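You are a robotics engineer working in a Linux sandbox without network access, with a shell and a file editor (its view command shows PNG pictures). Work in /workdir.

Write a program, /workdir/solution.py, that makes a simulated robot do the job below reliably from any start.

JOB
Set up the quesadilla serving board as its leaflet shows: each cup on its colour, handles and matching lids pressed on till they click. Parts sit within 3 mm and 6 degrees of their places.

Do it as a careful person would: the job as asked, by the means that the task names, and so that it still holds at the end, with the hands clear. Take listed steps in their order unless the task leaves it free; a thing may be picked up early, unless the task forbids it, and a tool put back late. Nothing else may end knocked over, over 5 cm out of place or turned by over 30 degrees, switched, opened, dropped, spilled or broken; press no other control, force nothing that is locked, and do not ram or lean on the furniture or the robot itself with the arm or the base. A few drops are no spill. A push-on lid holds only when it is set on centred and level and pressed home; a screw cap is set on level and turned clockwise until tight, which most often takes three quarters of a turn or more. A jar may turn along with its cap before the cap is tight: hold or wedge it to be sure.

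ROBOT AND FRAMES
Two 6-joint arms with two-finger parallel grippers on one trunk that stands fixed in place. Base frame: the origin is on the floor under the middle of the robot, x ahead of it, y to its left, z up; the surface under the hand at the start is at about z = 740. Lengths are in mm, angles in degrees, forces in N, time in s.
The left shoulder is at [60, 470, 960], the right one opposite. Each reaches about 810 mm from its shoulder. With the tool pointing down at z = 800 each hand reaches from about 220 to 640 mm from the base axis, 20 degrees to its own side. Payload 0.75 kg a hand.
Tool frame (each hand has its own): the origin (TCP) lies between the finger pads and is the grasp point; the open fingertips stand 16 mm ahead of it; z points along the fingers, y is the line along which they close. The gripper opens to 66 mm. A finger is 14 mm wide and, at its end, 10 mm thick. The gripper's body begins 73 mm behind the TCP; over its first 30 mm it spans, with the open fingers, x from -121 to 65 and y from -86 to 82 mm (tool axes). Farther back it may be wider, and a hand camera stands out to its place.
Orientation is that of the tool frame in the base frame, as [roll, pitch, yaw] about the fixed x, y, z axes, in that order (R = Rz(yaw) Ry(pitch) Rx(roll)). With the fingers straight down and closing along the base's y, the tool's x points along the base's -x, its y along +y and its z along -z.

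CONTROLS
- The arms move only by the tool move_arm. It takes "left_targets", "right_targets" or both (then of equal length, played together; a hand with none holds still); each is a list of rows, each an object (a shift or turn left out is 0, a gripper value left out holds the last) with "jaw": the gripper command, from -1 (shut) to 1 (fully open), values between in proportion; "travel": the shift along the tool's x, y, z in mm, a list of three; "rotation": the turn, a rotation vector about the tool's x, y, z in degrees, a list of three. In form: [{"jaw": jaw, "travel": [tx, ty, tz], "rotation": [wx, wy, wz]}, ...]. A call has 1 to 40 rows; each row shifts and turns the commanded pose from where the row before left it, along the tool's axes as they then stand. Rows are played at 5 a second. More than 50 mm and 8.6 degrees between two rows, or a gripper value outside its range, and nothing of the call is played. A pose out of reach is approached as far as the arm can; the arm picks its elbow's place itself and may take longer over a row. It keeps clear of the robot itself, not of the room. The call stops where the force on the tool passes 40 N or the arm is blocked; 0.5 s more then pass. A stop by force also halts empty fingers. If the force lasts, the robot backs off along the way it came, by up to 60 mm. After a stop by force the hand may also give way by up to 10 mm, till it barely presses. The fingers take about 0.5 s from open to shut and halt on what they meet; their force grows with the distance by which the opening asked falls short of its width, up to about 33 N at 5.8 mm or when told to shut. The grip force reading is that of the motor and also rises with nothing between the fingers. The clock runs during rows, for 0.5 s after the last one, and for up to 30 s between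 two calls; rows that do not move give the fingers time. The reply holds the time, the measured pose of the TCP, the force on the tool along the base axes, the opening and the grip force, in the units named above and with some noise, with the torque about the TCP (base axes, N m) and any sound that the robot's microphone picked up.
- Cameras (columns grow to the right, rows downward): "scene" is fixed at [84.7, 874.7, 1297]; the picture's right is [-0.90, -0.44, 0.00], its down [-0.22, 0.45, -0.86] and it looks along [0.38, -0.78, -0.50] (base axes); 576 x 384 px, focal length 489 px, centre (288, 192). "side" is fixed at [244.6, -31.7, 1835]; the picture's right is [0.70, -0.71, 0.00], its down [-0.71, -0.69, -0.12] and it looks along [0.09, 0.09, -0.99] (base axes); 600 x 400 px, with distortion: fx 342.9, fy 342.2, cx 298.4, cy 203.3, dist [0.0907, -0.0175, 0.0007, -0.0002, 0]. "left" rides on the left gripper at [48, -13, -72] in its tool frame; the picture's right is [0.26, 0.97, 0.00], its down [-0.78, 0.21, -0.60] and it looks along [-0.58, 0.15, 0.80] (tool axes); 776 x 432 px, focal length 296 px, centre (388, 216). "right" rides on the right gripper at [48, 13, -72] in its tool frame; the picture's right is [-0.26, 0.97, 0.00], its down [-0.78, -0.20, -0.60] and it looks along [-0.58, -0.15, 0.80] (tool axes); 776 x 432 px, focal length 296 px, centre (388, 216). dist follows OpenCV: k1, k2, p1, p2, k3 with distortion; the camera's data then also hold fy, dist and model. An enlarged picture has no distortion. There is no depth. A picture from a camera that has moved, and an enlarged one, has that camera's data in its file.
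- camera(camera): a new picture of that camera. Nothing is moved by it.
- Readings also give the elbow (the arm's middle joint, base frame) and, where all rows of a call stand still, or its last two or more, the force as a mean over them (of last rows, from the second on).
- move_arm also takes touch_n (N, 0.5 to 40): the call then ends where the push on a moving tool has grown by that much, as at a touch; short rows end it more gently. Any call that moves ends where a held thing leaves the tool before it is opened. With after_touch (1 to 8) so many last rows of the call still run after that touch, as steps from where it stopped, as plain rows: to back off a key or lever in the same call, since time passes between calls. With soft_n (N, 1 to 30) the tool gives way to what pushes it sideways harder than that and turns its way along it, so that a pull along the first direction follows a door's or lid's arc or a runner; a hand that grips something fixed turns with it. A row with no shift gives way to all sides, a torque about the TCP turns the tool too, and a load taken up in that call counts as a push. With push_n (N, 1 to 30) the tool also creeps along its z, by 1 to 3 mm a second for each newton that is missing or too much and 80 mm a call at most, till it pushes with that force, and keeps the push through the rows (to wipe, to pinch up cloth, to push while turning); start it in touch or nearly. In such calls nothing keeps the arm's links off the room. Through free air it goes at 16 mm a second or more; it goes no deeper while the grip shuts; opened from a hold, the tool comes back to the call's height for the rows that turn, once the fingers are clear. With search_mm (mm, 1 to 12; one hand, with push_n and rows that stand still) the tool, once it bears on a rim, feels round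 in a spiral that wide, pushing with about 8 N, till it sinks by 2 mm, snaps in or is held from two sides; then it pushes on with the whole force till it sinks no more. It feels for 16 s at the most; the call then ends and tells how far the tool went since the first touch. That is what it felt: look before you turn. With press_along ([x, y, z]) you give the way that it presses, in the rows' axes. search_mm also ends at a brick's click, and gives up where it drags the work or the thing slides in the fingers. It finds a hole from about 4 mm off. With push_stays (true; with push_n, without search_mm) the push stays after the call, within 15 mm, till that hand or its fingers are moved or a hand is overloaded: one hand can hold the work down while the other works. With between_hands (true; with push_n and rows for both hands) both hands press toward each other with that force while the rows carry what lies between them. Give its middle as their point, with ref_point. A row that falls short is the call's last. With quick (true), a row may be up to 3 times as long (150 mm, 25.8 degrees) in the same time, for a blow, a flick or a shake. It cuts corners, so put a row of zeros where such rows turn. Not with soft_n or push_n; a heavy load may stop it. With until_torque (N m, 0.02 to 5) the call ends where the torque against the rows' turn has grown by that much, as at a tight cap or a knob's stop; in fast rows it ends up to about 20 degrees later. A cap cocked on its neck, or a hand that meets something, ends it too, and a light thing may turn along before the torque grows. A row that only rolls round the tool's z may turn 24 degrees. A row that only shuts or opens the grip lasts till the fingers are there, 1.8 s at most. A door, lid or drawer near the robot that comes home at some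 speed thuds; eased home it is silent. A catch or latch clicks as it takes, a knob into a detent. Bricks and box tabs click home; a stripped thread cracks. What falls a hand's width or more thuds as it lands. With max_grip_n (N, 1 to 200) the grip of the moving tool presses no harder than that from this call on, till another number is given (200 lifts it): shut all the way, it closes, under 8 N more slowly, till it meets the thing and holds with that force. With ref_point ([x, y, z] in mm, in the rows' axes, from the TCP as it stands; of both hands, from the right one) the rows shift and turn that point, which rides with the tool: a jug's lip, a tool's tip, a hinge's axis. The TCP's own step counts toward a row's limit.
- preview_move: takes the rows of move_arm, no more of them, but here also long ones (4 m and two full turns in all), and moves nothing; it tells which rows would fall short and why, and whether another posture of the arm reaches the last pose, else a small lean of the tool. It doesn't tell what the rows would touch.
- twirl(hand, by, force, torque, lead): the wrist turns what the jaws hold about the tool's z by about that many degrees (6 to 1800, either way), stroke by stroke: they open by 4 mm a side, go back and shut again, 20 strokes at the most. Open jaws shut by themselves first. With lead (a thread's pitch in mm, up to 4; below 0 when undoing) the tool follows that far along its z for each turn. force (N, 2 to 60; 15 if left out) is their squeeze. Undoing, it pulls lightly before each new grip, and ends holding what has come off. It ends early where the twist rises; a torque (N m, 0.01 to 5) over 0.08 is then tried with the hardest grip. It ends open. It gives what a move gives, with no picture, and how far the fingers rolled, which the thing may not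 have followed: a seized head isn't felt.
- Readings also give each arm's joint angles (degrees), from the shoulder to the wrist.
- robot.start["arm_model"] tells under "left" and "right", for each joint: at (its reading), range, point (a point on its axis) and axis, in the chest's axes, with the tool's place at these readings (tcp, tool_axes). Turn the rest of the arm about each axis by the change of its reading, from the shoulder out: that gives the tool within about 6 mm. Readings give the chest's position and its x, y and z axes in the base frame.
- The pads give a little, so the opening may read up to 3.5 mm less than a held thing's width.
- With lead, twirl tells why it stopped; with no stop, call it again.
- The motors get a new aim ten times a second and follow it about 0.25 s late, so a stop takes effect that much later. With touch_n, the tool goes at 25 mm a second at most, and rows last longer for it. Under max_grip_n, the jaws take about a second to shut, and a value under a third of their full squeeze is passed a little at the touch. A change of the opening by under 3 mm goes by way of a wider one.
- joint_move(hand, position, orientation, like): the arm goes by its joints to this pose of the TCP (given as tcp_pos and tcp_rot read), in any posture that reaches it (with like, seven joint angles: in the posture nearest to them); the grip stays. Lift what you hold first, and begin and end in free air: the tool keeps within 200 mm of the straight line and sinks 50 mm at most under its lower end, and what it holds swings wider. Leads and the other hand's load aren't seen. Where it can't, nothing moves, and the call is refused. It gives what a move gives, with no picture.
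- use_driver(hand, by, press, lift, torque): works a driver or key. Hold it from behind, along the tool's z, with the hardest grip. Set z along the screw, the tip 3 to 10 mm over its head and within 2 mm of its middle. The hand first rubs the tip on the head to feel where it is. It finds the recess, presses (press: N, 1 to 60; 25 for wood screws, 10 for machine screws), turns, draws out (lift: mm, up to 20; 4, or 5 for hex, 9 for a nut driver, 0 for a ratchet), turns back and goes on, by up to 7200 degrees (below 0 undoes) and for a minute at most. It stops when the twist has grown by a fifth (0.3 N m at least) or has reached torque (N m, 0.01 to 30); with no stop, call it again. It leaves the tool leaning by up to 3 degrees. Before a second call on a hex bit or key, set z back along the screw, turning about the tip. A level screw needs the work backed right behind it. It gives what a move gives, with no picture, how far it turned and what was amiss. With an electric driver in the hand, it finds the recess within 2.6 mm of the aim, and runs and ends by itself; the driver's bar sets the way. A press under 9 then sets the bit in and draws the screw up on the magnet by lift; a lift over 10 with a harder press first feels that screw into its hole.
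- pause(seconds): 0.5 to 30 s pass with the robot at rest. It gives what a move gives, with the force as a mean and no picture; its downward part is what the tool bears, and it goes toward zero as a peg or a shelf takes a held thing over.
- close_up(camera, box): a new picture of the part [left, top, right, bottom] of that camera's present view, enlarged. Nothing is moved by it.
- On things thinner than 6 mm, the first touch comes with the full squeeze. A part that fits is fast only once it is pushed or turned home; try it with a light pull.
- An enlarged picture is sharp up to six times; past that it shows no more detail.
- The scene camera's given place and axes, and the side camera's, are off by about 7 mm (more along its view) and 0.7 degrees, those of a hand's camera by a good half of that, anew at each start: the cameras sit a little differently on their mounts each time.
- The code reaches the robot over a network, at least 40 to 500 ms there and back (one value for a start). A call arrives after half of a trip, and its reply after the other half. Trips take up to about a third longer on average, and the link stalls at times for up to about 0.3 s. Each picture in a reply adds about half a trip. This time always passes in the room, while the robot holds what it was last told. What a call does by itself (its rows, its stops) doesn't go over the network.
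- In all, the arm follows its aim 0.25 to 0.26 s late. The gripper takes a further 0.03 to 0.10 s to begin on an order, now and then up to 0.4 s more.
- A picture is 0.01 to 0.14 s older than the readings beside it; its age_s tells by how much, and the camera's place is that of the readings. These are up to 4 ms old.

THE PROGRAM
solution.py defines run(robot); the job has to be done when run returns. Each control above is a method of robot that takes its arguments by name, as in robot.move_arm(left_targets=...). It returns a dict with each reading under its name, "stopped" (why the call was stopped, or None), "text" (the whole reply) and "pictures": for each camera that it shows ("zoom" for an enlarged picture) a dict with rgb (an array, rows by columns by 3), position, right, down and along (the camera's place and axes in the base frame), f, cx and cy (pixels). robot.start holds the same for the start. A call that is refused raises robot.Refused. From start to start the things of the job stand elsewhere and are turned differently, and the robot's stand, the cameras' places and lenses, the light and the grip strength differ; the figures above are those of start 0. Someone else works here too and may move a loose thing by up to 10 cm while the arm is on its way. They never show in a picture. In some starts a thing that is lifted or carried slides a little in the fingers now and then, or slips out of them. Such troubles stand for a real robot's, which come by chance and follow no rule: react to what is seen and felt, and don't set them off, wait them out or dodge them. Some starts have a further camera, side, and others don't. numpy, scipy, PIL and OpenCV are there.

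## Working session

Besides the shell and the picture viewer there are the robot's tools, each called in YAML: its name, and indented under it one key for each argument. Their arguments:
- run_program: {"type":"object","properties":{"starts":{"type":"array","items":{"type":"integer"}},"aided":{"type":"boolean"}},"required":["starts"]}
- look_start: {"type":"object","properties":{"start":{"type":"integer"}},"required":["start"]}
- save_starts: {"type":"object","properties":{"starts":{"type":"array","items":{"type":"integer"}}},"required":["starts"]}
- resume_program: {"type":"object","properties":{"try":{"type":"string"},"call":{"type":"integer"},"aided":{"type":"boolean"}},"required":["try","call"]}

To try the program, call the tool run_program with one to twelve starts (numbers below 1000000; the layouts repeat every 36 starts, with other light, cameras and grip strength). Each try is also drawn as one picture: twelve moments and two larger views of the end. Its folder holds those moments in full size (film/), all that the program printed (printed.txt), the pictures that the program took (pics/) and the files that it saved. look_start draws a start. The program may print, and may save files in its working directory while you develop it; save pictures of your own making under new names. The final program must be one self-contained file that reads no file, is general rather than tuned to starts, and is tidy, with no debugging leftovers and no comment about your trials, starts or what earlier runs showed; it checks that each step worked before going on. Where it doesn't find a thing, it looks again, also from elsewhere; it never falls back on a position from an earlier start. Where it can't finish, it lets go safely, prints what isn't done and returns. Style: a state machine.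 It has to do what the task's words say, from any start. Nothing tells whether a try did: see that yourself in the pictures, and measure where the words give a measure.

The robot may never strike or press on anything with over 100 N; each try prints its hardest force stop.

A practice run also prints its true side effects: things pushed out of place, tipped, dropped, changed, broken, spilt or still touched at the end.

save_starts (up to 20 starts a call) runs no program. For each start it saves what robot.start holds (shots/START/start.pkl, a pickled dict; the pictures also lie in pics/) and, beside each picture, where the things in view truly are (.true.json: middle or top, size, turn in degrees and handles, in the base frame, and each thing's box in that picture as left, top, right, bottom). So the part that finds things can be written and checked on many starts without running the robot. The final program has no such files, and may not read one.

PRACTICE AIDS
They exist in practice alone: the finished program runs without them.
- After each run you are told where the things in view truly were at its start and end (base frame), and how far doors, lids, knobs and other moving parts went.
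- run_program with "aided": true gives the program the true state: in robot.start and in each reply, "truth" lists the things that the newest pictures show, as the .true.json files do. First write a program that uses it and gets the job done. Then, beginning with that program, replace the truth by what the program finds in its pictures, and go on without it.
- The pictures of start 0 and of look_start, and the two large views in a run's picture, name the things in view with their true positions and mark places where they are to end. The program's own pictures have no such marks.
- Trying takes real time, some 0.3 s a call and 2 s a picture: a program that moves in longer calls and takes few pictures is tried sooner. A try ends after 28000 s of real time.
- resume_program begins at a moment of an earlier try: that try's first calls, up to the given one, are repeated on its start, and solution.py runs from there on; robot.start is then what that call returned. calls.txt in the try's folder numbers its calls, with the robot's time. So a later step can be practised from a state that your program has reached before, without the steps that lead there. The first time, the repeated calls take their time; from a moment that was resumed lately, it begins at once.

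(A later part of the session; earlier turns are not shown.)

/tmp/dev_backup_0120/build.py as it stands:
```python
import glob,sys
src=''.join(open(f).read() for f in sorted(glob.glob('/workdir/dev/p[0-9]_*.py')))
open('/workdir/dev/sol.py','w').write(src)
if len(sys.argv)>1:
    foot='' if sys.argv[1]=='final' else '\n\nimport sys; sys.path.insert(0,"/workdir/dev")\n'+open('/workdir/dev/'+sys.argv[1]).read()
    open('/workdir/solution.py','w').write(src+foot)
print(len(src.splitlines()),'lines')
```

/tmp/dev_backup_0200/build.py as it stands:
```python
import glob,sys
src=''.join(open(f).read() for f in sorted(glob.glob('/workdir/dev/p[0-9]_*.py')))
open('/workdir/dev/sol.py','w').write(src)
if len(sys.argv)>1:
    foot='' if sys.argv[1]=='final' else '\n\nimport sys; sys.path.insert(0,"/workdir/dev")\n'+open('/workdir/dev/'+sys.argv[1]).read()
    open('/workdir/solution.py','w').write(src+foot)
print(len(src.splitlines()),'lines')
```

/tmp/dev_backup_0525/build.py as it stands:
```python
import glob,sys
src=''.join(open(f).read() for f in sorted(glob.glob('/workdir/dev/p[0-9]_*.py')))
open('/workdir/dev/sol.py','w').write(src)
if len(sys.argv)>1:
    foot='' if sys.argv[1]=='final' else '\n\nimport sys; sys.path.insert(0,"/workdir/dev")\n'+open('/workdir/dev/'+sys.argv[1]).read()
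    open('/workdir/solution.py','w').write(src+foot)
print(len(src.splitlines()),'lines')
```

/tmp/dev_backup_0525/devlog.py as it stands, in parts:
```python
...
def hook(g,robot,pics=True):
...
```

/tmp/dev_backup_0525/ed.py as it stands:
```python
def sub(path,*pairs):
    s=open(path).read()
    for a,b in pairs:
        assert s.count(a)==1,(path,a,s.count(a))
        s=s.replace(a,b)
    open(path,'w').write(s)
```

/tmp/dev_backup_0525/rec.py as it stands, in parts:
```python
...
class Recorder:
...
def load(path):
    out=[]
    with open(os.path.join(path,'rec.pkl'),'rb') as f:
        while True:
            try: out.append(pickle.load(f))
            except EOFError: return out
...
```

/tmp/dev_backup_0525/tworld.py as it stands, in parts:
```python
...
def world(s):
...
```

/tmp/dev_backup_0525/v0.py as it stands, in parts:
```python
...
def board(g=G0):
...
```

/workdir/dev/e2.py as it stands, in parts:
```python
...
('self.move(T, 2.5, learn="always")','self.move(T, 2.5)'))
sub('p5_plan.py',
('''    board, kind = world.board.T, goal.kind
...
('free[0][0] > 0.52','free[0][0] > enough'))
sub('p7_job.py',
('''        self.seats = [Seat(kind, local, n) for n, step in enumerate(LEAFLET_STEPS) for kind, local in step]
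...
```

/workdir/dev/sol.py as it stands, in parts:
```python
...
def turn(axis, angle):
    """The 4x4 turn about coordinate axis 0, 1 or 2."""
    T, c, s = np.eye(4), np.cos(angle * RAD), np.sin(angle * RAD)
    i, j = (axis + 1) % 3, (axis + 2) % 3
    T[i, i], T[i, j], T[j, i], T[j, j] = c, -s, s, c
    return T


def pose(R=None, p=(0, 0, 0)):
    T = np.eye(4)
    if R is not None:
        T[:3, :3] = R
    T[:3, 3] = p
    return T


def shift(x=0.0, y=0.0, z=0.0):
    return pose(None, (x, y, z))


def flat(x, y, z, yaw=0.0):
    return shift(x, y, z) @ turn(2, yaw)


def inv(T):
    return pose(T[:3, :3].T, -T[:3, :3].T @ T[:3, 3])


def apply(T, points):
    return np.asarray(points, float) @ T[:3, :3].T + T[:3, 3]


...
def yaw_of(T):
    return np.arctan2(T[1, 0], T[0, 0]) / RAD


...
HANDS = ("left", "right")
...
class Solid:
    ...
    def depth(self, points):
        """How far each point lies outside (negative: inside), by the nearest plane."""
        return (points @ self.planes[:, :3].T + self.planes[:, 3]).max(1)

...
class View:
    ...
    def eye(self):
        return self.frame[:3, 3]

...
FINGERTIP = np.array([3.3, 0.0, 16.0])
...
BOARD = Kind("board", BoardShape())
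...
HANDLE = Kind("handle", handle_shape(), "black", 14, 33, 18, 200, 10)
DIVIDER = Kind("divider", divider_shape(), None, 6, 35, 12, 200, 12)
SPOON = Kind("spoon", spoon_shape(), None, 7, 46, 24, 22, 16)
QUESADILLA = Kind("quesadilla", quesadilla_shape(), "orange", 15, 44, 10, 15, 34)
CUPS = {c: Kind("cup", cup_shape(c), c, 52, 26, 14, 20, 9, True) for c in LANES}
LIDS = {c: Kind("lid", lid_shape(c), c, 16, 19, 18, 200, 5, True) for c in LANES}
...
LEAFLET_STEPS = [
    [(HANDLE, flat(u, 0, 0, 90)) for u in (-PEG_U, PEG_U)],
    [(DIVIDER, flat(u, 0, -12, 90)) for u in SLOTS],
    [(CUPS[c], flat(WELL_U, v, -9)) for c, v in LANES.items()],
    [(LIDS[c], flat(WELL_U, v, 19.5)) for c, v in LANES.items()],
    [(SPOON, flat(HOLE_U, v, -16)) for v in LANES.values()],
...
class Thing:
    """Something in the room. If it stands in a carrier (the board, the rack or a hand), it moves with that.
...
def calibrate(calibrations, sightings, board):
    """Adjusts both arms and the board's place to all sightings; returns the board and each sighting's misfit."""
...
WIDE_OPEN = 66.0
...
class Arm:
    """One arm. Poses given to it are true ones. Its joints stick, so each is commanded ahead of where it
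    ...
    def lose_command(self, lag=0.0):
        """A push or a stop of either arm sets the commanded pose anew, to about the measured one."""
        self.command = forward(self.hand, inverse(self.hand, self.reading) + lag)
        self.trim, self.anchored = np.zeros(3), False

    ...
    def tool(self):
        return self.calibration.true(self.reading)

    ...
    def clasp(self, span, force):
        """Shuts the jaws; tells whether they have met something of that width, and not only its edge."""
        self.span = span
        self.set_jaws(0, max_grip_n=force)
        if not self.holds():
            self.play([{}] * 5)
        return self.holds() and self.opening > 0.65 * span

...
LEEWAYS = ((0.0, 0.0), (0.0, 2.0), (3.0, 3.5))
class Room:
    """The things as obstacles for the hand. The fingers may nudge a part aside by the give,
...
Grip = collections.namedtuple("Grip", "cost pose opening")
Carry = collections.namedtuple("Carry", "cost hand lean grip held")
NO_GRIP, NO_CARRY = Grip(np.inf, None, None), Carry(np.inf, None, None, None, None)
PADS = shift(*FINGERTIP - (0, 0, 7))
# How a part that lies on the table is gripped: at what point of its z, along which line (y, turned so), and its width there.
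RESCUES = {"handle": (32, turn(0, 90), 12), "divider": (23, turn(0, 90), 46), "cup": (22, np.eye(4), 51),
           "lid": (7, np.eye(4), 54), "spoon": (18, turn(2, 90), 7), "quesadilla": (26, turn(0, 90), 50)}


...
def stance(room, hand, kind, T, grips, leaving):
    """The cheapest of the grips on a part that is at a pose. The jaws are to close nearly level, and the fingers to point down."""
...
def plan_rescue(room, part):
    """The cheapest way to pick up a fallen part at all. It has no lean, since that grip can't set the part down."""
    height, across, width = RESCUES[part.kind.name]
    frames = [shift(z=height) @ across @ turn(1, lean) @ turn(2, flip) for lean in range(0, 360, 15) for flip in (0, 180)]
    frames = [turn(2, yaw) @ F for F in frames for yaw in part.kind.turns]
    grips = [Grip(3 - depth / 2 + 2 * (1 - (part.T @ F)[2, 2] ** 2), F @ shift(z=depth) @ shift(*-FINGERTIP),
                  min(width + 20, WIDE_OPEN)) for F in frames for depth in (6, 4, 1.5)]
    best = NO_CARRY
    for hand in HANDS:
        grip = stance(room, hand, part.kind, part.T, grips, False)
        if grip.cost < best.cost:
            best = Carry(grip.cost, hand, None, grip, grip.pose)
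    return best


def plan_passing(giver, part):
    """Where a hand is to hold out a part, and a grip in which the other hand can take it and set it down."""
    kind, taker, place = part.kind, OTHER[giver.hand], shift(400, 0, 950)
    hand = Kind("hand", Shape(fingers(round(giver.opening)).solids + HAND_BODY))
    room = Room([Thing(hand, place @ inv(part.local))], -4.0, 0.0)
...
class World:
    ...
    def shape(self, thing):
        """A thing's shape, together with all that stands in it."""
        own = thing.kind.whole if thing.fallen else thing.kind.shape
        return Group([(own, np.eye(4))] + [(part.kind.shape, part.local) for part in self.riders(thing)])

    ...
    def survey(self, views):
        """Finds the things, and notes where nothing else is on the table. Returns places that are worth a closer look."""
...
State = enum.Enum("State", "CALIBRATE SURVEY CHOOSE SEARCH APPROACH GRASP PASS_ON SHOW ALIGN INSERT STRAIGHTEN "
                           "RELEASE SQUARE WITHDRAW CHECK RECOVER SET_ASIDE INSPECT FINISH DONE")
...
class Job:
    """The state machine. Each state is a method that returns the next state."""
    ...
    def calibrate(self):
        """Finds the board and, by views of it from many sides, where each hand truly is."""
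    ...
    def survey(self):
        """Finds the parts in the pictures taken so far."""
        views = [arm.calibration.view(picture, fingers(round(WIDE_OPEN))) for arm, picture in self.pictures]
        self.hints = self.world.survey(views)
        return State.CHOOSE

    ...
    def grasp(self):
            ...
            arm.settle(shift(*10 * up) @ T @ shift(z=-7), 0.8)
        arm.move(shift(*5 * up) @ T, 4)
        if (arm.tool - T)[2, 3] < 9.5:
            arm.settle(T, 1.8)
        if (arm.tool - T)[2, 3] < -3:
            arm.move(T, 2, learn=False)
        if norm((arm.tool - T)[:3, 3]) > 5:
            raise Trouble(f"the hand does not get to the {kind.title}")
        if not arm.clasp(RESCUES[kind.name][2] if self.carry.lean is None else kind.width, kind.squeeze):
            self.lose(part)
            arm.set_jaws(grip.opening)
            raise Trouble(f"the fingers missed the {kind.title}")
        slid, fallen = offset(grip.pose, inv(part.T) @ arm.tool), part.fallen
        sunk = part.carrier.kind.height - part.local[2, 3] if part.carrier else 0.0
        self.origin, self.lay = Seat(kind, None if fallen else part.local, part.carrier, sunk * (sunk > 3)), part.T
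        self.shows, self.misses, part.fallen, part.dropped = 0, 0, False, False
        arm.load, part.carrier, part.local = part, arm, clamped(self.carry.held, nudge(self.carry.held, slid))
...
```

```bash
cd /workdir/dev; cat p3_seeing.py; cat mock.py | head -80
```

```text
# ---------------------------------------------------------------- finding things

class Plan:
    """A level grid over a part of the table, onto which views are laid."""

    def __init__(self, x0, x1, y0, y1, cell):
        self.cell, self.corner = cell, np.array([x0, y0], float)
        self.y, self.x = np.mgrid[y0:y1:cell, x0:x1:cell]

    def lay(self, view, image, z):
        """The image as it lies on the plane at height z, and where that plane is in sight."""
        points = np.stack([self.x, self.y, z + 0 * self.x], -1)
        pixels = view.project(points).astype(np.float32)
        ahead = (points - view.eye) @ view.frame[:3, 2] > 30
        free = cv2.remap(view.free, pixels, None, cv2.INTER_NEAREST, borderValue=0) * ahead
        return cv2.remap(image, pixels, None, cv2.INTER_LINEAR, borderMode=cv2.BORDER_REPLICATE), free.astype(np.float32)

    def cover(self, image, points, value, margin=0.0):
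        """Sets the cells of an image that lie under some points, or within a margin of them."""
        points = (points[:, None] + ring(margin, 8)).reshape(-1, 3)
        cv2.fillConvexPoly(image, cv2.convexHull(np.rint((points[:, :2] - self.corner) / self.cell).astype(np.int32)), value)

    def correlate(self, maps, points, weights, yaw):
        """For each place of a turned pattern of points: the sum of the maps under them, with their weights."""
        cells = np.rint(apply(turn(2, yaw), points)[:, :2] / self.cell).astype(int)
        half = np.abs(cells).max()
        total = 0
        for image, weight in zip(maps, weights):
            kernel = np.zeros((2 * half + 1, 2 * half + 1), np.float32)
            np.add.at(kernel, (cells[:, 1] + half, cells[:, 0] + half), weight)
            total = total + cv2.filter2D(image, -1, kernel, borderType=cv2.BORDER_CONSTANT)
        return total

    def sample(self, image, points):
        cells = np.float32((points[..., :2] - self.corner) / self.cell)
        return cv2.remap(image, cells, None, cv2.INTER_NEAREST, borderMode=cv2.BORDER_REPLICATE)

    def summits(self, scores, labels, count, apart):
        """The best scores in a stack of maps, each with its place and the label of its map."""
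        scores = np.array(scores)
        best, found = scores.max(0), []
        for _ in range(count):
            row, column = np.unravel_index(best.argmax(), best.shape)
            x, y = self.x[row, column], self.y[row, column]
            found.append((float(best[row, column]), (x, y), labels[scores[:, row, column].argmax()]))
            best[np.hypot(self.x - x, self.y - y) < apart] = -np.inf
        return found

    def peaks(self, scores, yaws, z, count, apart):
        """The best poses in a stack of score maps, one for each yaw."""
        return [(score, flat(*place, z, yaw)) for score, place, yaw in self.summits(scores, yaws, count, apart)]


def sweep_board(view, plan, yaws, marks, z=BOARD_Z):
    """Poses at which the board's marks match the slopes of brightness and redness in a view."""
    image, free = plan.lay(view, view.smooth(1.0), z - 2)
    image, free = cv2.GaussianBlur(image, (0, 0), 1.0), cv2.erode(free, np.ones((3, 3)))
    maps = []
    for channel in (0, 1):
        slope = [cv2.Sobel(image[..., channel], -1, *order) / 8 for order in ((1, 0), (0, 1))]
        maps += [s / (np.hypot(*slope) + 0.05) * free for s in slope]
    scores = []
    for yaw in yaws:
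        inward = apply(turn(2, yaw), marks[:, 6:9])
        weights = [inward[:, axis] * marks[:, 9 + channel] * marks[:, 12] for channel in (0, 1) for axis in (0, 1)]
        scores.append(plan.correlate(maps, marks[:, :3], weights, yaw) / marks[:, 12].sum())
    return plan.peaks(scores, yaws, z, 4, 20)


def fit_board(view, guess, doubt):
    """Fits the board in a view from a hand whose own pose is in doubt."""
    return track([view], BOARD.shape, guess, about(view.tool, guess, doubt * np.array([8, 8, 8, 2.5, 2.5, 2.5])))


def spot_board(view, guesses):
    """Finds the board in a view from a hand that isn't calibrated yet, to which it may seem too high or too low."""
    fits = [fit_board(view, guess, 1.0) for guess in guesses]
    for rise in (0, -18, 18, -36, 36):
        if not any(fit.support > 0.6 for fit in fits):
            poses = sweep_board(view, Plan(200, 640, -340, 340, 3.0), np.arange(0, 360, 4), BOARD.shape.marks, BOARD_Z + rise)
            fits += [fit_board(view, T, 1.0) for _, T in poses[:2]]
    return max(fits, key=lambda fit: fit.support)


def about(frame, T, sigma):
    """Nudges of T that amount to nudges of another frame with the given standard deviations."""
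    D = inv(frame) @ T
    R, p = D[:3, :3].T, D[:3, 3]
    swing = np.cross(np.eye(3), p).T * RAD
    return np.block([[R, R @ swing], [np.zeros((3, 3)), R]]) * np.asarray(sigma, float)


class Calibration:
    """What turns one arm's readings into true poses: joint offsets, a last small nudge, the camera's mount."""

    SPREAD = np.array([1.5, 1.5, 1.5, 2.5, 2.5, 2.5, 1.0, 1.0, 1.0, 0.3, 0.3, 0.3])

    def __init__(self, hand):
        self.hand, self.values, self.mount = hand, np.zeros(12), nominal_mount(hand)

    def true(self, reading, values=None):
        values = self.values if values is None else values
        return nudge(forward(self.hand, inverse(self.hand, reading) + values[:6]), values[6:])

    def reading(self, true):
        return forward(self.hand, inverse(self.hand, true @ inv(nudge(np.eye(4), self.values[6:]))) - self.values[:6])

    def view(self, picture, hand_shape):
        reading = camera_frame(picture) @ inv(nominal_mount(self.hand))
        tool = self.true(reading)
        view = View(picture, tool @ self.mount, [(hand_shape, tool)])
        view.reading, view.tool = reading, tool
        return view

    def fit_mount(self, picture, opening):
        """Finds the camera's place on the hand from the fingers' outline."""
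        nominal = nominal_mount(self.hand)
        fit = track([View(picture, nominal)], fingers(opening, True), np.eye(4), [4, 3, 4, 0.35, 0.35, 0.35])
        if fit.support > 0.65:
            self.mount = inv(fit.T) @ nominal
        return fit.support > 0.65


class Sighting:
    """The board's pose in a hand's tool frame, at a reading of that arm."""

    def __init__(self, calibration, view, fit):
        self.calibration, self.reading, self.board = calibration, view.reading, inv(view.tool) @ fit.T
        noise = about(view.tool, fit.T, [0.4, 0.4, 0.4, 0.12, 0.12, 0.12])
        covariance = np.linalg.inv(fit.information + 1e-4 * np.eye(6)) + noise @ noise.T
        self.whiten = np.linalg.cholesky(np.linalg.inv(covariance)).T


def calibrate(calibrations, sightings, board):
    """Adjusts both arms and the board's place to all sightings; returns the board and each sighting's misfit."""
    def misfits(x):
        placed = flat(x[0], x[1], BOARD_Z, x[2])
        values = {c: x[3 + 12 * i:15 + 12 * i] for i, c in enumerate(calibrations)}
        return np.array([s.whiten @ offset(s.calibration.true(s.reading, values[s.calibration]) @ s.board, placed)
                         for s in sightings])

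    spread = np.tile(Calibration.SPREAD, len(calibrations))
    start = np.concatenate([[board[0, 3], board[1, 3], yaw_of(board)]] + [c.values for c in calibrations])
    x = least_squares(lambda x: np.r_[misfits(x).ravel(), x[3:] / spread], start, xtol=1e-5, ftol=1e-5).x
    for i, calibration in enumerate(calibrations):
        calibration.values = x[3 + 12 * i:15 + 12 * i]
    return flat(x[0], x[1], BOARD_Z, x[2]), np.sqrt((misfits(x) ** 2).mean(1))


def ramp(value, zero, one):
    return np.clip((value - zero) / (one - zero), 0, 1)


def colours(view):
    """How well each pixel fits each of the things' colours, judged against the table's colour in that view."""
    if not view.classes:
        features = view.smooth(0.8)
        laid, free = Plan(280, 720, -520, 480, 6.0).lay(view, features, TABLE_Z)
        sample = laid[free > 0]
        if len(sample) > 100:
            sample = sample[(sample[:, 2] > 0.09) & (np.abs(sample[:, 1] - 0.13) < 0.14)
                            & (sample[:, 0] > 0.8 * np.percentile(sample[:, 0], 85))]
        table = np.median(sample, 0) if len(sample) > 60 else np.array([1.9, 0.14, 0.2])
        light, yellow = (features[..., 0] / table[0]) ** 2, features[..., 2] - table[2]
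        red, ochre = features[..., 1] - max(table[1], 0.09), yellow - features[..., 1] + table[1]
        pale = ramp(yellow / table[2], -0.25, -0.55) * ramp(red, 0.08, 0.02) * ramp(red, -0.32, -0.24)
        classes = {
            "red": ramp(red, 0.3, 0.45) * ramp(yellow, 0.25, 0.1),
            "green": ramp(0.6 * yellow - red, 0.18, 0.3) * ramp(red, -0.05, -0.11) * ramp(yellow, -0.1, 0.02),
            "white": pale * ramp(light, 0.5, 0.75) * ramp(yellow, -0.42, -0.32),
            "grey": pale * ramp(light, 1.3, 1.05) * ramp(light, 0.3, 0.45) * ramp(red, -0.03, -0.09) * ramp(yellow, -0.31, -0.23),
            "black": ramp(light, 0.45, 0.3) * ramp(np.abs(red + 0.08), 0.2, 0.12) * ramp(yellow, 0.02, -0.06),
            "bare": ramp(np.abs(yellow / table[2] - 0.05), 0.5, 0.35) * ramp(np.abs(red), 0.14, 0.1) * ramp(light, 0.3, 0.4),
            "dough": ramp(ochre, 0.025, 0.075) * ramp(red, -0.2, -0.14) * ramp(light, 0.15, 0.25),
            "orange": ramp(yellow / table[2], 0.6, 1.5) * ramp(red, -0.12, -0.04) * ramp(light, 0.25, 0.45),
        }
        view.classes = {name: fits.astype(np.float16) for name, fits in classes.items()}
    return view.classes


def patch(x0, x1, y0, y1, step=4.0):
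    return np.array([(x, y, 0) for x in np.arange(x0, x1 + 0.1, step) for y in np.arange(y0, y1 + 0.1, step)])


def bar(x0, x1, y):
    """Points along both sides of a part, from x0 to x1 on either end."""
    return np.array([(x * sx, y * sy, 0) for x in np.arange(x0, x1 + 0.1, 3) for sx in (1, -1) for sy in (1, -1)])


DISC = np.vstack([ring(6, 6), ring(13, 12), ring(20, 18)])
# For each sort of thing: the yaws to try, and level layers (height, points with its colour, points without).
PATTERNS = {
    "cup": ((0,), [(28, DISC, ring(35, 30))]),
    "lid": ((0,), [(9, DISC, ring(33, 30))]),
    "handle": (range(0, 180, 8), [(35, bar(0, 45, 2), np.vstack([bar(0, 45, 17), bar(60, 66, 2)]))]),
    "quesadilla": (range(0, 180, 8), [(50, bar(0, 20, 1.5), bar(0, 20, 13)), (40, bar(28, 38, 1.5), bar(28, 38, 13)),
                                      (24, bar(44, 50, 1.5), bar(60, 66, 1.5))]),
    "rack": (range(0, 360, 6), [(18, np.vstack([patch(-66, 66, -92, -48), bar(66, 69, 0), bar(66, 69, 20)]),
                                 np.vstack([patch(-70, 70, -108, -104), patch(80, 84, -95, 45), patch(-84, -80, -95, 45),
                                            patch(-70, 70, 56, 60)]))]),
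}


def mosaic(views, plan, colour, z):
    """How well the colour fits each cell of a level plane, by the views that see it best."""
    total, weight = 0, 1e-3
    for view in views:
        image, free = plan.lay(view, colours(view)[colour].astype(np.float32), z)
        height = view.eye[2] - z
        distance = np.sqrt((plan.x - view.eye[0]) ** 2 + (plan.y - view.eye[1]) ** 2 + height ** 2)
        quality = free * (height / distance) ** 4 * (300 / distance) ** 2
        total, weight = total + image * quality, weight + quality
    return (total / weight).astype(np.float32)


def sweep_colour(views, plan, kind, count, floor=TABLE_Z):
    """The poses at which a thing's colour pattern fits best, with their scores."""
    yaws, layers = PATTERNS[kind.name]
    scores = 0
    for z, inside, outside in layers:
        image = mosaic(views, plan, kind.colour, floor + z)
        weights = np.r_[np.full(len(inside), 1 / len(inside)), np.full(len(outside), -1 / len(outside))] / len(layers)
        scores = scores + np.array([plan.correlate([image], np.vstack([inside, outside]), [weights], yaw) for yaw in yaws])
    return plan.peaks(scores, yaws, floor, count, 20)


def silhouettes(view, image, points, width):
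    """For many poses of a convex shape's corners: how well its outline holds in a colour, and fills with it."""
    uv = view.project(points).astype(np.float32)
    rim = np.take_along_axis(uv, (uv @ np.float32(ring(1, 16)[:, :2].T)).argmax(1)[..., None], 1)
    side = np.roll(rim, -1, 1) - rim
    length, out = np.linalg.norm(side, axis=2), unit(side[..., ::-1] * np.float32((1, -1))) * np.float32(width)

    def mean(pixels):
        return (cv2.remap(image, pixels, None, cv2.INTER_LINEAR, borderValue=0.2) * length).sum(1) / (length.sum(1) + 1e-6)
    contrast = sum(mean(rim + t * side - out) - mean(rim + t * side + out) for t in (0.17, 0.5, 0.83)) / 3
    return 0.65 * contrast + 0.35 * mean((rim + side / 2 + uv.mean(1, keepdims=True)) / 2)


def tumble(views, images, shape, place, floor, rng):
    """The pose near a place, turned in any way, in which a shape's outline best fits the images of its colour."""
    corners, middle = shape.hull - shape.middle, shape.middle
    turned, centres = Rotation.from_quat(rng.normal(size=(4000, 4))), place + rng.normal(size=(4000, 3)) * (9, 9, 12)
    for blur in (6, 5, 4, 3.2, 2.6, 2.1, 1.7, 1.4, 1.2, 1.0, 1.0):
        points = corners @ turned.as_matrix().transpose(0, 2, 1) + centres[:, None]
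        core = np.hstack([points, (points + centres[:, None]) / 2])
        scores = -0.1 * np.clip(floor(core) - 3 - core[..., 2], 0, 12).mean(1)
        for view, image in zip(views, images):
            width = blur * view.f / norm(view.eye - place)
            scores += silhouettes(view, cv2.GaussianBlur(image, (0, 0), 0.7 * width), points, 0.6 * width + 1.5) / len(views)
        order = np.argsort(-scores)
        best = float(scores[order[0]]), pose(turned[order[0]].as_matrix(), centres[order[0]]) @ shift(*-middle)
        kept = np.repeat(order[:100], 12)
        spread = blur * rng.uniform(0, 1, (len(kept), 1))
        turned = Rotation.from_rotvec(rng.normal(size=(len(kept), 3)) * spread * 2.5 * RAD) * turned[kept]
        centres = centres[kept] + rng.normal(size=(len(kept), 3)) * spread * 0.9
    return best


ARCH = np.insert(ring(1, 80)[2:39, :2], 1, 0, axis=1)


def filling(view, T, facing):
    """The points along the filling of a quesadilla at T that face the camera by more than a given cosine."""
    points = apply(T, ARCH * (51.6, 0, 50.3))
    return points[(unit(view.eye - points) * (ARCH @ T[:3, :3].T)).sum(1) > facing]


def stripe(views, T, blockers):
    """For each seen point along the filling of a quesadilla at T: how clearly it is yellower than the tortillas."""
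    found = []
    for view in views:
        points = filling(view, T, 0.25)
        seen = points[view.sees(points, blockers)]
        if len(seen):
            yellow = view.sample(view.project(seen + np.multiply.outer([-6.8, -2, 0, 2, 6.8], T[:3, 1])[:, None]))[..., 2]
            found += list(ramp(yellow[1:4].max(0) - yellow[[0, 4]].max(0), 0.03, 0.12))
    return found


def likeness(a, b, T):
    """How alike two views from a hand show the specks in the filling of a quesadilla, held at T in the first."""
    mask = cv2.polylines(np.zeros_like(a.free), [a.project(filling(a, T, 0.45)).astype(np.int32)], False, 1, 15)
    mask *= cv2.erode(a.free, np.ones((21, 21)), borderValue=0)
    A, B = (np.ascontiguousarray(view.smooth(1.0)[..., 0]) for view in (a, b))
    specks = cv2.goodFeaturesToTrack(A, 10, 0.08, 9, mask=mask, blockSize=7)
    if specks is None:
        return 1.0
    return np.median([cv2.matchTemplate(B[y - 9:y + 10, x - 9:x + 10], A[y - 7:y + 8, x - 7:x + 8], cv2.TM_CCOEFF_NORMED).max()
                      for x, y in specks.reshape(-1, 2).astype(int)])


def best_views(views, shape, T, count, blockers=()):
    """The views that show most of a shape, most closely and from above."""
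    points = apply(T, shape.corners[::max(1, len(shape.corners) // 24)])

    def worth(view):
        ray = view.eye - points.mean(0)
        return view.sees(points, blockers).mean() ** 3 * (ray[2] / norm(ray)) / max(norm(ray), 150)
    ranked = sorted(((worth(view), i) for i, view in enumerate(views)), reverse=True)[:count]
    return [views[i] for value, i in ranked if value > 0.25 * ranked[0][0] and value > 1e-4]
"dev only: a crude stand-in for the robot, to exercise the program's logic"
import sys,os,time; sys.path.insert(0,'/workdir/dev')
import numpy as np, cv2, data, sol as S
from sol import *
COL={'board':(150,95,60),'rack':(150,155,155),'handle':(45,45,48),'divider':(175,145,95),'spoon':(200,160,110),'quesadilla':(228,185,120),'red':(205,50,45),'green':(70,150,70),'white':(245,245,243)}
CLEAR={'divider':1.4,'spoon':1.4,'cup':3.5,'handle':1.4,'lid':1.6}
class Obj:
    def __init__(s,kind,T): s.kind,s.T,s.fast,s.hand,s.inside=kind,T,False,None,None
def paint(o,p,n,ray):
    k=o.kind; c=np.tile(np.array(COL[k.colour if k.round else k.name],'f4'),(len(p),1)); u,v=p[:,0],p[:,1]; top=n[:,2]>.99
    if k is BOARD:
        for x in SLOTS: c[top&(abs(u-x)<3.6)&(abs(v)<25.6)]*=.35
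        q=p+ray*(-9.6/np.minimum(ray[:,2:],-1e-3))
        for col,y in LANES.items():
            c[top&(np.hypot(u-HOLE_U,v-y)<4.8)]*=.35; w=top&(np.hypot(u-WELL_U,v-y)<24); c[w]*=.7
            c[w&(np.hypot(q[:,0]-WELL_U,q[:,1]-y)<14)]=COL[col]
    if k is RACK:
        for x in RACK_SLOTS: c[top&(abs(u-x)<3.6)&(abs(v)<25.6)]*=.45
        for x in RACK_HOLES: c[top&(np.hypot(u-x,v+80)<4.8)]*=.45
    if k.name=='cup': c[top&(np.hypot(u,v)<22.8)]*=.72
    if k is QUESADILLA:
        f=(abs(v)<4.8)&(n[:,2]>-.5); c[f]=(240,165,45); a=np.degrees(np.arctan2(p[:,2],u))
        for i,b in enumerate(np.cumsum([9,13,7,15,11,8,16,10,12,7,14,9,13,11,15])): c[f&(np.hypot((a-b)*.9,v-2.5*np.sin(i*2.))<1.7)]=((60,45,30),(190,50,40))[i%2]
    return c
class Mock:
    class Refused(Exception): pass
    def __init__(s,start,seed=0,slips=(),moves=(),lying=.5,slides=()):
        s.rng=rng=np.random.default_rng(seed*100+start); T=data.truth(start); b=[t for t in T if 'board' in t['name']][0]
        s.board=Obj(BOARD,flat(*b['centre'][:2],764,b['yaw']))
        d=np.array([t['centre'][:2]+[t['yaw']] for t in T if t['name']=='divider']).mean(0); s.rack=Obj(RACK,flat(d[0],d[1],740,d[2]))
        s.objs=[s.board,s.rack]+[Obj(k,s.rack.T@l) for k,l in RACK_SEATS]
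        for t in T:
            if t['name']=='toasted quesadilla': s.objs.append(Obj(QUESADILLA,flat(*t['centre'][:2],t['foot_top_z'][0],t['yaw']+90)))
            for n,c in (('salsa','red'),('sour','white'),('guac','green')):
                if t['name'].startswith(n): s.objs.append(Obj(CUPS[c],flat(*t['centre'][:2],740)))
        for k in [HANDLE,HANDLE,*LIDS.values()]:
            while True:
                P=flat(rng.uniform(290,640),b['centre'][1]-rng.uniform(0,430),740-5*0,rng.uniform(0,360))
                if s.roomy(k,P,38): s.objs.append(Obj(k,P)); break
        s.cal={h:Calibration(h) for h in HANDS}; s.q={};s.cmd={};s.op={};s.wander={};s.load={h:None for h in HANDS};s.sag={}
        for h in HANDS:
            s.cal[h].values=np.r_[rng.normal(size=6)*Calibration.SPREAD[:6]*.7,np.zeros(6)]; s.cal[h].mount=nudge(nominal_mount(h),np.r_[rng.normal(size=3)*2,rng.normal(size=3)*.2])
            s.cmd[h]=flat(400,250*SIDE[h],1010)@pose(DOWN); s.q[h]=inverse(h,s.cmd[h]); s.op[h]=66.; s.wander[h]=np.zeros(6); s.sag[h]=rng.uniform(-.5,0)
        s.heard=[]; s.n=0; s.lifts=0; s.slips=dict(slips); s.slides=dict(slides); s.moves=dict(moves); s.lying=lying; s.notes=[]; s.t=0; s.slip_at=None; s.start=s.reply()
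        y,x=np.mgrid[:432,:776]; s.rays=np.dstack([(x-387.5)/296,(y-215.5)/296,np.ones(x.shape)]).astype('f4')
    def note(s,*a):
        t=' '.join(map(str,a))
        if not s.notes or s.notes[-1][1]!=t: s.notes.append((s.n,t)); print('   mock',s.n,t,flush=True)
    def roomy(s,k,P,gap,*out):
        pts=apply(P,k.shape.skin[::3])[:,:2]
        for o in s.objs:
            if o in out or o.hand: continue
            if o.kind in (BOARD,RACK):
                if o.kind.shape.solids[0].depth(apply(inv(o.T),np.c_[pts,0*pts[:,0]+750])).min()<gap: return False
            elif apart(o.T,P)<330 and np.linalg.norm(apply(o.T,o.kind.shape.skin[::5])[None,:,:2]-pts[:,None],axis=2).min()<gap: return False
        return True
    def true(s,h): return s.cal[h].true(forward(h,s.q[h]))
    def reply(s,stopped=None):
        r={'stopped':stopped,'text':'\n'.join(['heard: '+', '.join(s.heard)] if s.heard else []),'time_s':s.n}; s.heard=[]
        for h in HANDS:
            T=forward(h,s.q[h]); r|={h+'_tcp_pos':T[:3,3].round(1),h+'_tcp_rot':Rotation.from_matrix(T[:3,:3]).as_euler('xyz',degrees=True).round(1),h+'_opening':round(s.op[h],1),h+'_joint angles':[0]*7,h+'_contact_force':[0,0,0],h+'_grip_force':0}
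        return r
    def seats(s,k):
        out=[s.board.T@l for st in LEAFLET_STEPS for kk,l in st if kk.name==k.name and k.name in CLEAR and k.name!='lid']+[s.rack.T@l for kk,l in RACK_SEATS if kk is k]
        return out+[o.T@shift(z=28.5) for o in s.objs if k.name=='lid' and o.kind.name=='cup' and lean_of(o.T)<8]
    def contact(s,o,T):
        "the shift that keeps a part out of what is under it"
        k=o.kind
        for P in s.seats(k) if lean_of(T)<12 else ():
            d=(P-T)[:3,3]; r=norm(d[:2])
            if r<12 and d[2]>-k.depth:
                if r<CLEAR[k.name] or o.inside:
                    o.inside=True; push=np.r_[d[:2]*max(0,1-(2 if k.name=='cup' else .5)/max(r,1e-6)),max(0,d[2]+(k.clicks and not o.fast))]
                    if k.clicks and not o.fast and d[2]>2: o.fast=True; s.heard.append('snap')
                    if o.fast: push[2]=d[2]
                    return push
                return np.array([0,0,d[2]+k.depth])
        if o.fast: return min(((P-T)[:3,3] for P in s.seats(k)),key=norm)
        o.inside=False; pts=apply(T,k.shape.corners); floor=np.full(len(pts),740.)
        for b,z in ((s.board,764),(s.rack,758)): floor[b.kind.shape.solids[0].depth(apply(inv(b.T),np.c_[pts[:,:2],0*floor+750]))<0]=z
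```

```bash
cd /workdir/dev; cp -r /workdir/dev /tmp/dev_backup_0700 2>/dev/null; cat > e.py <<'EOF'
from ed import sub
sub('p5_plan.py',
('''Carry = collections.namedtuple("Carry", "cost hand lean grip held")''','''Carry = collections.namedtuple("Carry", "cost hand lean grip held width", defaults=[None])'''),
('''# How a part that lies on the table is gripped: at what point of its z, along which line (y, turned so), and its width there.
RESCUES = {"handle": (32, turn(0, 90), 12), "divider": (23, turn(0, 90), 46), "cup": (22, np.eye(4), 51),
           "lid": (7, np.eye(4), 54), "spoon": (18, turn(2, 90), 7), "quesadilla": (26, turn(0, 90), 50)}
''','''# The ways to grip a fallen part: at what point of its z, along which of its axes, and its width there.
ALONG_X, ALONG_Y, ALONG_Z = turn(2, 90), np.eye(4), turn(0, 90)
RESCUES = {"handle": [(32, ALONG_Z, 12), (32, ALONG_Y, 14)], "divider": [(23, ALONG_Z, 46), (12, ALONG_Y, 6)],
           "cup": [(22, ALONG_Y, 51)], "lid": [(7, ALONG_Y, 54)], "spoon": [(18, ALONG_X, 7), (18, ALONG_Y, 7)],
           "quesadilla": [(26, ALONG_Z, 50), (10, ALONG_Y, 15)]}
'''),
('''    height, across, width = RESCUES[part.kind.name]
    frames = [shift(z=height) @ across @ turn(1, lean) @ turn(2, flip) for lean in range(0, 360, 15) for flip in (0, 180)]
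    frames = [turn(2, yaw) @ F for F in frames for yaw in part.kind.turns]
    grips = [Grip(3 - depth / 2 + 2 * (1 - (part.T @ F)[2, 2] ** 2), F @ shift(z=depth) @ shift(*-FINGERTIP),
                  min(width + 20, WIDE_OPEN)) for F in frames for depth in (6, 4, 1.5)]
    best = NO_CARRY
    for hand in HANDS:
        grip = stance(room, hand, part.kind, part.T, grips, False)
        if grip.cost < best.cost:
            best = Carry(grip.cost, hand, None, grip, grip.pose)
    return best
''','''    best = NO_CARRY
    for height, across, width in RESCUES[part.kind.name]:
        frames = [shift(z=height) @ across @ turn(1, lean) @ turn(2, flip) for lean in range(0, 360, 15) for flip in (0, 180)]
        frames = [turn(2, yaw) @ F for F in frames for yaw in part.kind.turns]
        grips = [Grip(3 - depth / 2 + 2 * (1 - (part.T @ F)[2, 2] ** 2), F @ shift(z=depth) @ shift(*-FINGERTIP),
                      min(width + 20, WIDE_OPEN)) for F in frames for depth in (6, 4, 1.5)]
        for hand in HANDS:
            grip = stance(room, hand, part.kind, part.T, grips, False)
            if grip.cost < best.cost:
                best = Carry(grip.cost, hand, None, grip, grip.pose, width)
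    return best
'''))
sub('p7_job.py',('arm.clasp(RESCUES[kind.name][2] if self.carry.lean is None else kind.width, kind.squeeze)','arm.clasp(self.carry.width or kind.width, kind.squeeze)'))
EOF
python e.py; python build.py
cat > t39.py <<'EOF'
from sol import *
import time, types
np.set_printoptions(suppress=True,precision=2,linewidth=200)
B=Thing(BOARD,flat(375,84,764,-88))
things=[B]+[Thing(k,l,B) for st in LEAFLET_STEPS for k,l in st][:-1]
def rest(kind,R,x,y,yaw):
    T=flat(x,y,0,yaw)@R; return shift(z=740-apply(T,kind.shape.corners)[:,2].min())@T
cases=[('q upside',QUESADILLA,turn(0,180),533,92,1),('q upside 30',QUESADILLA,turn(0,180)@turn(1,25),533,92,1),('q upside r',QUESADILLA,turn(0,180),450,-200,60),('q flat',QUESADILLA,turn(0,90),560,92,1),
 ('q end',QUESADILLA,turn(1,100),533,92,1),
 ('handle upside',HANDLE,turn(0,180),450,-200,30),('handle side',HANDLE,turn(0,90),450,-200,30),('div upside',DIVIDER,turn(0,180),450,-200,30),('spoon',SPOON,turn(0,90),450,-200,30),('spoon edge',SPOON,turn(1,80),450,-200,30),
 ('cup upside',CUPS['red'],turn(0,180),450,-200,30),('lid upside',LIDS['red'],turn(0,150),450,-200,30)]
for name,kind,R,x,y,yaw in cases:
    p=Thing(kind,rest(kind,R,x,y,yaw)); p.fallen=True
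    t=time.time(); c=plan_rescue(Room(things,0,0),p)
    if not c.hand: print(name,'NO'); continue
    P=p.T@c.held; p.local=inv(c.held)
    giver=types.SimpleNamespace(hand=c.hand,opening=c.width)
    T,g=plan_passing(giver,p)
    print(name,c.hand,'cost %.1f w %d'%(c.cost,c.width),'z',P[:3,2],'| pass cost %.1f'%g.cost,'giver z',(T@c.held)[:3,2],'taker z',(T@g.pose)[:3,2],'taker in part',g.pose[:3,2],g.pose[:3,3],'%.1fs'%(time.time()-t),flush=True)
EOF
python t39.py
```

```text
2273 lines
q upside left cost 0.5 w 15 z [ 0.5   0.01 -0.87] | pass cost -13.5 giver z [-0.01 -0.98 -0.19] taker z [-0.14  0.98  0.11] taker in part [-0.64  0.   -0.77] [25.26 -0.   46.42] 1.1s
q upside 30 left cost 0.4 w 15 z [ 0.42  0.01 -0.91] | pass cost -14.1 giver z [ 0.17 -0.94 -0.3 ] taker z [-0.24  0.97  0.04] taker in part [ 0.28  0.   -0.96] [-21.31   0.    46.96] 0.8s
q upside r right cost 0.0 w 15 z [ 0. -0. -1.] | pass cost -14.1 giver z [-0.16  0.96 -0.23] taker z [ 0.07 -1.   -0.03] taker in part [ 0.28  0.   -0.96] [-21.31   0.    46.96] 1.0s
q flat NO
q end left cost 0.7 w 15 z [ 0.34  0.01 -0.94] | pass cost -15.0 giver z [-0.19 -0.97 -0.16] taker z [ 0.11  0.94 -0.31] taker in part [-0.53  0.   -0.85] [29.57  0.   43.28] 0.9s
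handle upside right cost 2.6 w 14 z [ 0. -0. -1.] | pass cost -11.6 giver z [-0.19  0.97 -0.13] taker z [-0.06 -1.    0.01] taker in part [-0.28  0.   -0.96] [-22.69   0.    42.56] 1.0s
handle side right cost 1.7 w 12 z [ 0. -0. -1.] | pass cost -9.0 giver z [ 0.51  0.29 -0.81] taker z [-0.41 -0.74 -0.53] taker in part [ 0.64 -0.   -0.77] [-30.31   0.    37.77] 0.8s
div upside right cost 0.0 w 6 z [ 0. -0. -1.] | pass cost -13.8 giver z [-0.16  0.96 -0.23] taker z [ 0.07 -1.   -0.03] taker in part [ 0.28  0.   -0.96] [-21.31   0.    44.56] 0.9s
spoon right cost 4.4 w 7 z [-0.  0. -1.] | pass cost -12.7 giver z [-0.28  0.71 -0.64] taker z [ 0.15 -0.63 -0.76] taker in part [ 0.  0. -1.] [-3.3  0.  55. ] 0.9s
spoon edge right cost 2.4 w 7 z [-0.08 -0.04 -1.  ] | pass cost -13.2 giver z [-0.11  0.71 -0.7 ] taker z [-0.2  -0.93 -0.31] taker in part [-0.64  0.   -0.77] [ 3.26 -0.   55.02] 1.0s
cup upside right cost 0.0 w 51 z [ 0. -0. -1.] | pass cost -10.7 giver z [-0.    1.    0.07] taker z [ 0.   -1.   -0.07] taker in part [ 0.  0. -1.] [-0.85  3.19 35.  ] 1.2s
lid upside right cost 0.1 w 54 z [-0. -0. -1.] | pass cost -13.7 giver z [-0.07  0.96 -0.27] taker z [-0.07 -0.98 -0.17] taker in part [-0.12  0.07 -0.99] [-1.75  1.01 28.37] 1.3s
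```

```bash
cd /workdir/dev; grep -n "^REACH\|^SHOULDER" p1_geom.py; cat > t40.py <<'EOF'
from sol import *
import time, types
B=Thing(BOARD,flat(375,84,764,-88))
things=[B]+[Thing(k,l,B) for st in LEAFLET_STEPS for k,l in st][:-1]
def rest(kind,R,x,y,yaw):
    T=flat(x,y,0,yaw)@R@shift(z=-26); return shift(z=740-apply(T,kind.shape.corners)[:,2].min())@T
rooms=[Room(things,*l) for l in LEEWAYS]
for y in (330,280,200,92,0,-120):
  row=[]
  for x in (220,380,510,540,570,600):
    s=''
    for yaw in (0,45,90,135):
        p=Thing(QUESADILLA,rest(QUESADILLA,turn(0,90),x,y,yaw)); p.fallen=True
        if BOARD.shape.solids[0].depth(apply(inv(B.T),p.corners)).min()<0: s+='.'; continue
        r='X'
        for i,room in enumerate(rooms):
            if plan_rescue(room,p).hand: r=str(i); break
        s+=r
    row.append(s)
  print(y,row,flush=True)
EOF
timeout 500 python t40.py
```

```text
102:SHOULDER = {hand: np.array([60.0, 470.0 * SIDE[hand], 960.0]) for hand in HANDS}
104:REACH = 597.0
330 ['0000', '0000', '0000', '0000', '0000', '0000']
280 ['0000', 'X0..', '0000', '0000', '0000', '0000']
200 ['.000', '....', '..X.', '0000', '0000', '0000']
92 ['0000', '....', '..X.', '0X00', '0X00', '0XX0']
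0 ['0000', '....', '..X.', 'XX2X', 'X2X2', 'X0X0']
-120 ['0000', 'X..0', '0000', '0000', '000X', '001X']
```

```bash
cd /workdir/dev; cat rec.py; ls /workdir/runs/040_start95/pics | grep png | head -40 | tr '\n' ' '; cat /workdir/runs/040_start95/pics/002_left.json 2>/dev/null | head -c 700; grep -n "class View" -A22 p1_geom.py; grep -n "def camera_frame" -A5 p1_geom.py; head -50 /workdir/runs/040_start95/calls.txt | paste - - - -
```

```text
"dev only: record every call and reply; replay them offline"
import pickle, numpy as np, cv2, os, time
class Recorder:
    def __init__(s,robot):
        s._r=robot; s.start=robot.start; s.Refused=robot.Refused; s.n=0; s.f=open('rec.pkl','wb'); pickle.dump(('start',{},robot.start),s.f); s.t=0; s.truth=None
    def __getattr__(s,name):
        fn=getattr(s._r,name)
        def call(**k):
            t=time.time()
            try: r=fn(**k)
            except s.Refused as e:
                pickle.dump((name,k,str(e)),s.f); s.f.flush(); raise
            s.n+=1; s.t+=time.time()-t
            q=dict(r)
            if r.get('pictures') and r.get('truth'): s.truth=r['truth']
            if r.get('pictures'): q['pictures']={c:{**p,'rgb':cv2.imencode('.png',p['rgb'],[cv2.IMWRITE_PNG_COMPRESSION,1])[1]} for c,p in r['pictures'].items()}
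            pickle.dump((name,k,q),s.f); s.f.flush(); return r
        return call
def load(path):
    out=[]
    with open(os.path.join(path,'rec.pkl'),'rb') as f:
        while True:
            try: out.append(pickle.load(f))
            except EOFError: return out
def unpack(r):
    if isinstance(r,dict) and r.get('pictures'):
        r=dict(r); r['pictures']={c:{**p,'rgb':p['rgb'] if p['rgb'].ndim==3 else cv2.imdecode(p['rgb'],1)} for c,p in r['pictures'].items()}
    return r
class End(BaseException): pass
class Replay:
    class Refused(Exception): pass
    def __init__(s,path,stop=10**9):
        s.log=load(path); s.start=s.log[0][2]; s.n=0; s.i=0; s.stop=stop
    def __getattr__(s,name):
        def call(**k):
            s.i+=1
            if s.i>=len(s.log) or s.n>=s.stop: raise End('end of record')
            nm,kk,r=s.log[s.i]
            if nm!=name or set(kk)!=set(k): raise End(f'diverged at {s.n+1}: {name} {list(k)} vs {nm} {list(kk)}')
            if isinstance(r,str): raise s.Refused(r)
            s.n+=1; return unpack(r)
        return call
000_left.png 000_right.png 000_scene.png 000_side.png 009_left.png 012_left.png 014_left.png 017_left.png 019_left.png 022_left.png 024_left.png 027_left.png 029_left.png 032_left.png 034_left.png 041_right.png 044_right.png 046_right.png 049_right.png 051_right.png 054_right.png 056_right.png 059_right.png 061_right.png 064_right.png 066_right.png 072_left.png 075_left.png 086_left.png 088_left.png 098_left.png 103_left.png 106_left.png 116_left.png 118_left.png 130_left.png 135_left.png 137_left.png 146_left.png 148_left.png 303:class View:
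304-    """A picture with its camera frame and its colour features (brightness, redness, yellowness)."""
305-
306-    def __init__(self, picture, frame, blockers=()):
307-        self.frame, self.blockers = frame, list(blockers)
308-        self.f, self.centre = picture["f"], np.array([picture["cx"], picture["cy"]]) - 0.5
309-        rgb = picture["rgb"].astype(np.float32)
310-        self.size = np.array(rgb.shape[1::-1])
311-        rgb /= max(np.percentile(rgb[::4, ::4].mean(2), 88), 8.0)
312-        log = np.log(rgb + 0.06)
313-        light = 2 * np.sqrt(rgb @ np.float32([0.3, 0.59, 0.11]) + 0.01)
314-        self.features = np.dstack([light, 0.7 * (log[..., 0] - log[..., 1]), 0.7 * (log[..., 1] - log[..., 2])])
315-        self.classes = {}
316-
317-    @property
318-    def eye(self):
319-        return self.frame[:3, 3]
320-
321-    @functools.lru_cache(maxsize=10)
322-    def smooth(self, sigma):
323-        return cv2.GaussianBlur(self.features, (0, 0), sigma)
324-
325-    @functools.cached_property
298:def camera_frame(picture):
299-    U, _, V = np.linalg.svd(np.array([picture["right"], picture["down"], picture["along"]]).T)
300-    return pose(U @ V, picture["position"])
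301-
302-
303-class View:
1 1.1 s move_arm	2 2.2 s joint_move	3 6.8 s move_arm	4 8.1 s move_arm
5 9.1 s joint_move	6 12.3 s move_arm	7 12.6 s camera	8 19.2 s move_arm
9 19.5 s camera	10 23.6 s move_arm	11 23.9 s camera	12 29.2 s move_arm
13 29.6 s camera	14 33.6 s move_arm	15 33.9 s camera	16 37.5 s move_arm
17 37.8 s camera	18 41.4 s move_arm	19 41.7 s camera	20 44.9 s move_arm
21 45.2 s camera	22 47.8 s move_arm	23 48.1 s camera	24 50.9 s move_arm
25 51.1 s camera	26 55.5 s move_arm	27 55.8 s camera	28 60.5 s move_arm
29 61.8 s move_arm	30 62.8 s joint_move	31 67.5 s move_arm	32 67.8 s camera
33 73.4 s move_arm	34 73.7 s camera	35 77.8 s move_arm	36 78.2 s camera
37 83.6 s move_arm	38 83.9 s camera	39 88.0 s move_arm	40 88.3 s camera
41 91.8 s move_arm	42 92.1 s camera	43 96.3 s move_arm	44 96.6 s camera
45 99.8 s move_arm	46 100.1 s camera	47 102.7 s move_arm	48 103.0 s camera
49 105.8 s move_arm	50 106.1 s camera		
```

```bash
cd /workdir/dev; cat > x5.py <<'EOF'
import rec, devlog, glob, json, os
def restored(robot, src, empty=()):
    "dev only: a Job whose calibration comes from the pictures of an earlier try, with all parts seated"
    from PIL import Image
    files={h:[f for f in sorted(glob.glob(f'/workdir/runs/{src}/pics/*_{h}.png')) if '/000_' not in f] for h in HANDS}
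    class Fake:
        start=robot.start
        def camera(s,camera):
            f=files[camera].pop(0); p=json.load(open(f[:-3]+'json')); p['rgb']=np.array(Image.open(f).convert('RGB'))
            return {'pictures':{camera:p},'text':''}
    J=Job(Fake()); travel=Arm.travel; Arm.travel=lambda *a,**k:None
    for a in J.arms.values(): a.opening=66.0
    take=Arm.take; Arm.take=lambda *a:None
    J.calibrate(); J.survey(); Arm.travel=travel; Arm.take=take
    print('board',J.world.board.T[:3,3],yaw_of(J.world.board.T))
    J.robot=robot
    for a in J.arms.values(): a.robot=robot; a.take({**robot.start,'text':''}); a.lose_command()
    J.arm=min(J.arms.values(),key=lambda a:abs(a.tool[1,3])); J.hints=[]
    free=list(J.world.parts)
    for i,seat in enumerate(J.seats):
        p=next(p for p in free if p.kind is seat.kind); free.remove(p)
        if i in empty: p.local=p.carrier=None; p.dropped=True
        else: p.carrier,p.local,seat.part=J.world.board,seat.local.copy(),p
    J.calibrate=lambda: State.CHOOSE
    return J
exec(open('/workdir/dev/mode5.py').read())
EOF
cat > mode5.py <<'EOF'
def run(robot):
    robot=rec.Recorder(robot); J=restored(robot,'040_start95',(16,)); say=devlog.hook(globals(),robot)
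    J.hints=[np.array([480,90,900])]
    J.run(); print(robot.n,'calls',round(robot.t))
EOF
cat /workdir/runs/040_start95/pics/009_left.json; python build.py x5.py
```

```text
{"position": [322.6, 49.4, 1074.6], "right": [-0.1414, 0.9899, 0.0061], "down": [0.796, 0.11, 0.5952], "along": [0.5885, 0.089, -0.8036], "f": 296.0, "cx": 388.0, "cy": 216.0, "age_s": 0.086}2273 lines
```

resume_program:
  try: "040_start95"
  call: 731

```text
start 95: the program ran to its end; ended at 1787 s after 116 calls; force stops 1, the hardest at 52 N; side effects: s cup1 on the floor; picture: runs/041_start95/film.png
truly, at the start (base frame, mm): serving board middle [375.0, 84.0, 757.0], turned -88.0 degrees; divider middle [420.0, 418.0, 769.0], turned -111.0 degrees; divider middle [409.0, 390.0, 769.0], turned -111.0 degrees; divider middle [398.0, 362.0, 769.0], turned -111.0 degrees; divider middle [387.0, 334.0, 769.0], turned -111.0 degrees; divider middle [376.0, 306.0, 769.0], turned -111.0 degrees; dip spoon middle [342.0, 437.0, 786.0], turned -111.0 degrees; dip spoon middle [324.0, 391.0, 786.0], turned -111.0 degrees; dip spoon middle [305.0, 344.0, 786.0], turned -111.0 degrees; toasted quesadilla middle [624.0, 376.0, 766.0], turned -170.0 degrees; toasted quesadilla middle [540.0, 399.0, 770.0], turned -89.0 degrees; toasted quesadilla middle [540.0, 365.0, 770.0], turned -89.0 degrees; toasted quesadilla middle [654.0, 226.0, 766.0], turned -165.0 degrees; salsa cup middle [640.0, -16.0, 757.0], turned -120.0 degrees; sour cream cup middle [538.0, -138.0, 757.0], turned -3.0 degrees; guacamole cup middle [501.0, -280.0, 757.0], turned 25.0 degrees
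truly, at the end (base frame, mm): serving board middle [374.0, 84.0, 757.0], turned -88.0 degrees; divider middle [372.0, 196.0, 775.0], turned -88.0 degrees; divider middle [371.0, 167.0, 775.0], turned -88.0 degrees; divider middle [374.0, 109.0, 775.0], turned -88.0 degrees; divider middle [375.0, 80.0, 775.0], turned -89.0 degrees; divider middle [374.0, 138.0, 775.0], turned -88.0 degrees; dip spoon middle [327.0, -105.0, 744.0], turned -124.0 degrees; dip spoon middle [440.0, -22.0, 790.0], turned -88.0 degrees; dip spoon middle [378.0, -21.0, 790.0], turned -88.0 degrees; toasted quesadilla middle [373.0, 151.0, 790.0], turned -89.0 degrees; toasted quesadilla middle [375.0, 93.0, 790.0], turned -88.0 degrees; toasted quesadilla middle [374.0, 123.0, 790.0], turned -88.0 degrees; toasted quesadilla middle [371.0, 182.0, 790.0], turned 91.0 degrees; salsa cup middle [312.0, 27.0, 772.0], turned -179.0 degrees; sour cream cup middle [578.0, -646.0, 25.0], turned 13.0 degrees; guacamole cup middle [304.0, -154.0, 765.0], turned 158.0 degrees
board [374.3  82.4 764.0] -89.16961533351812
116 116 calls 181
```

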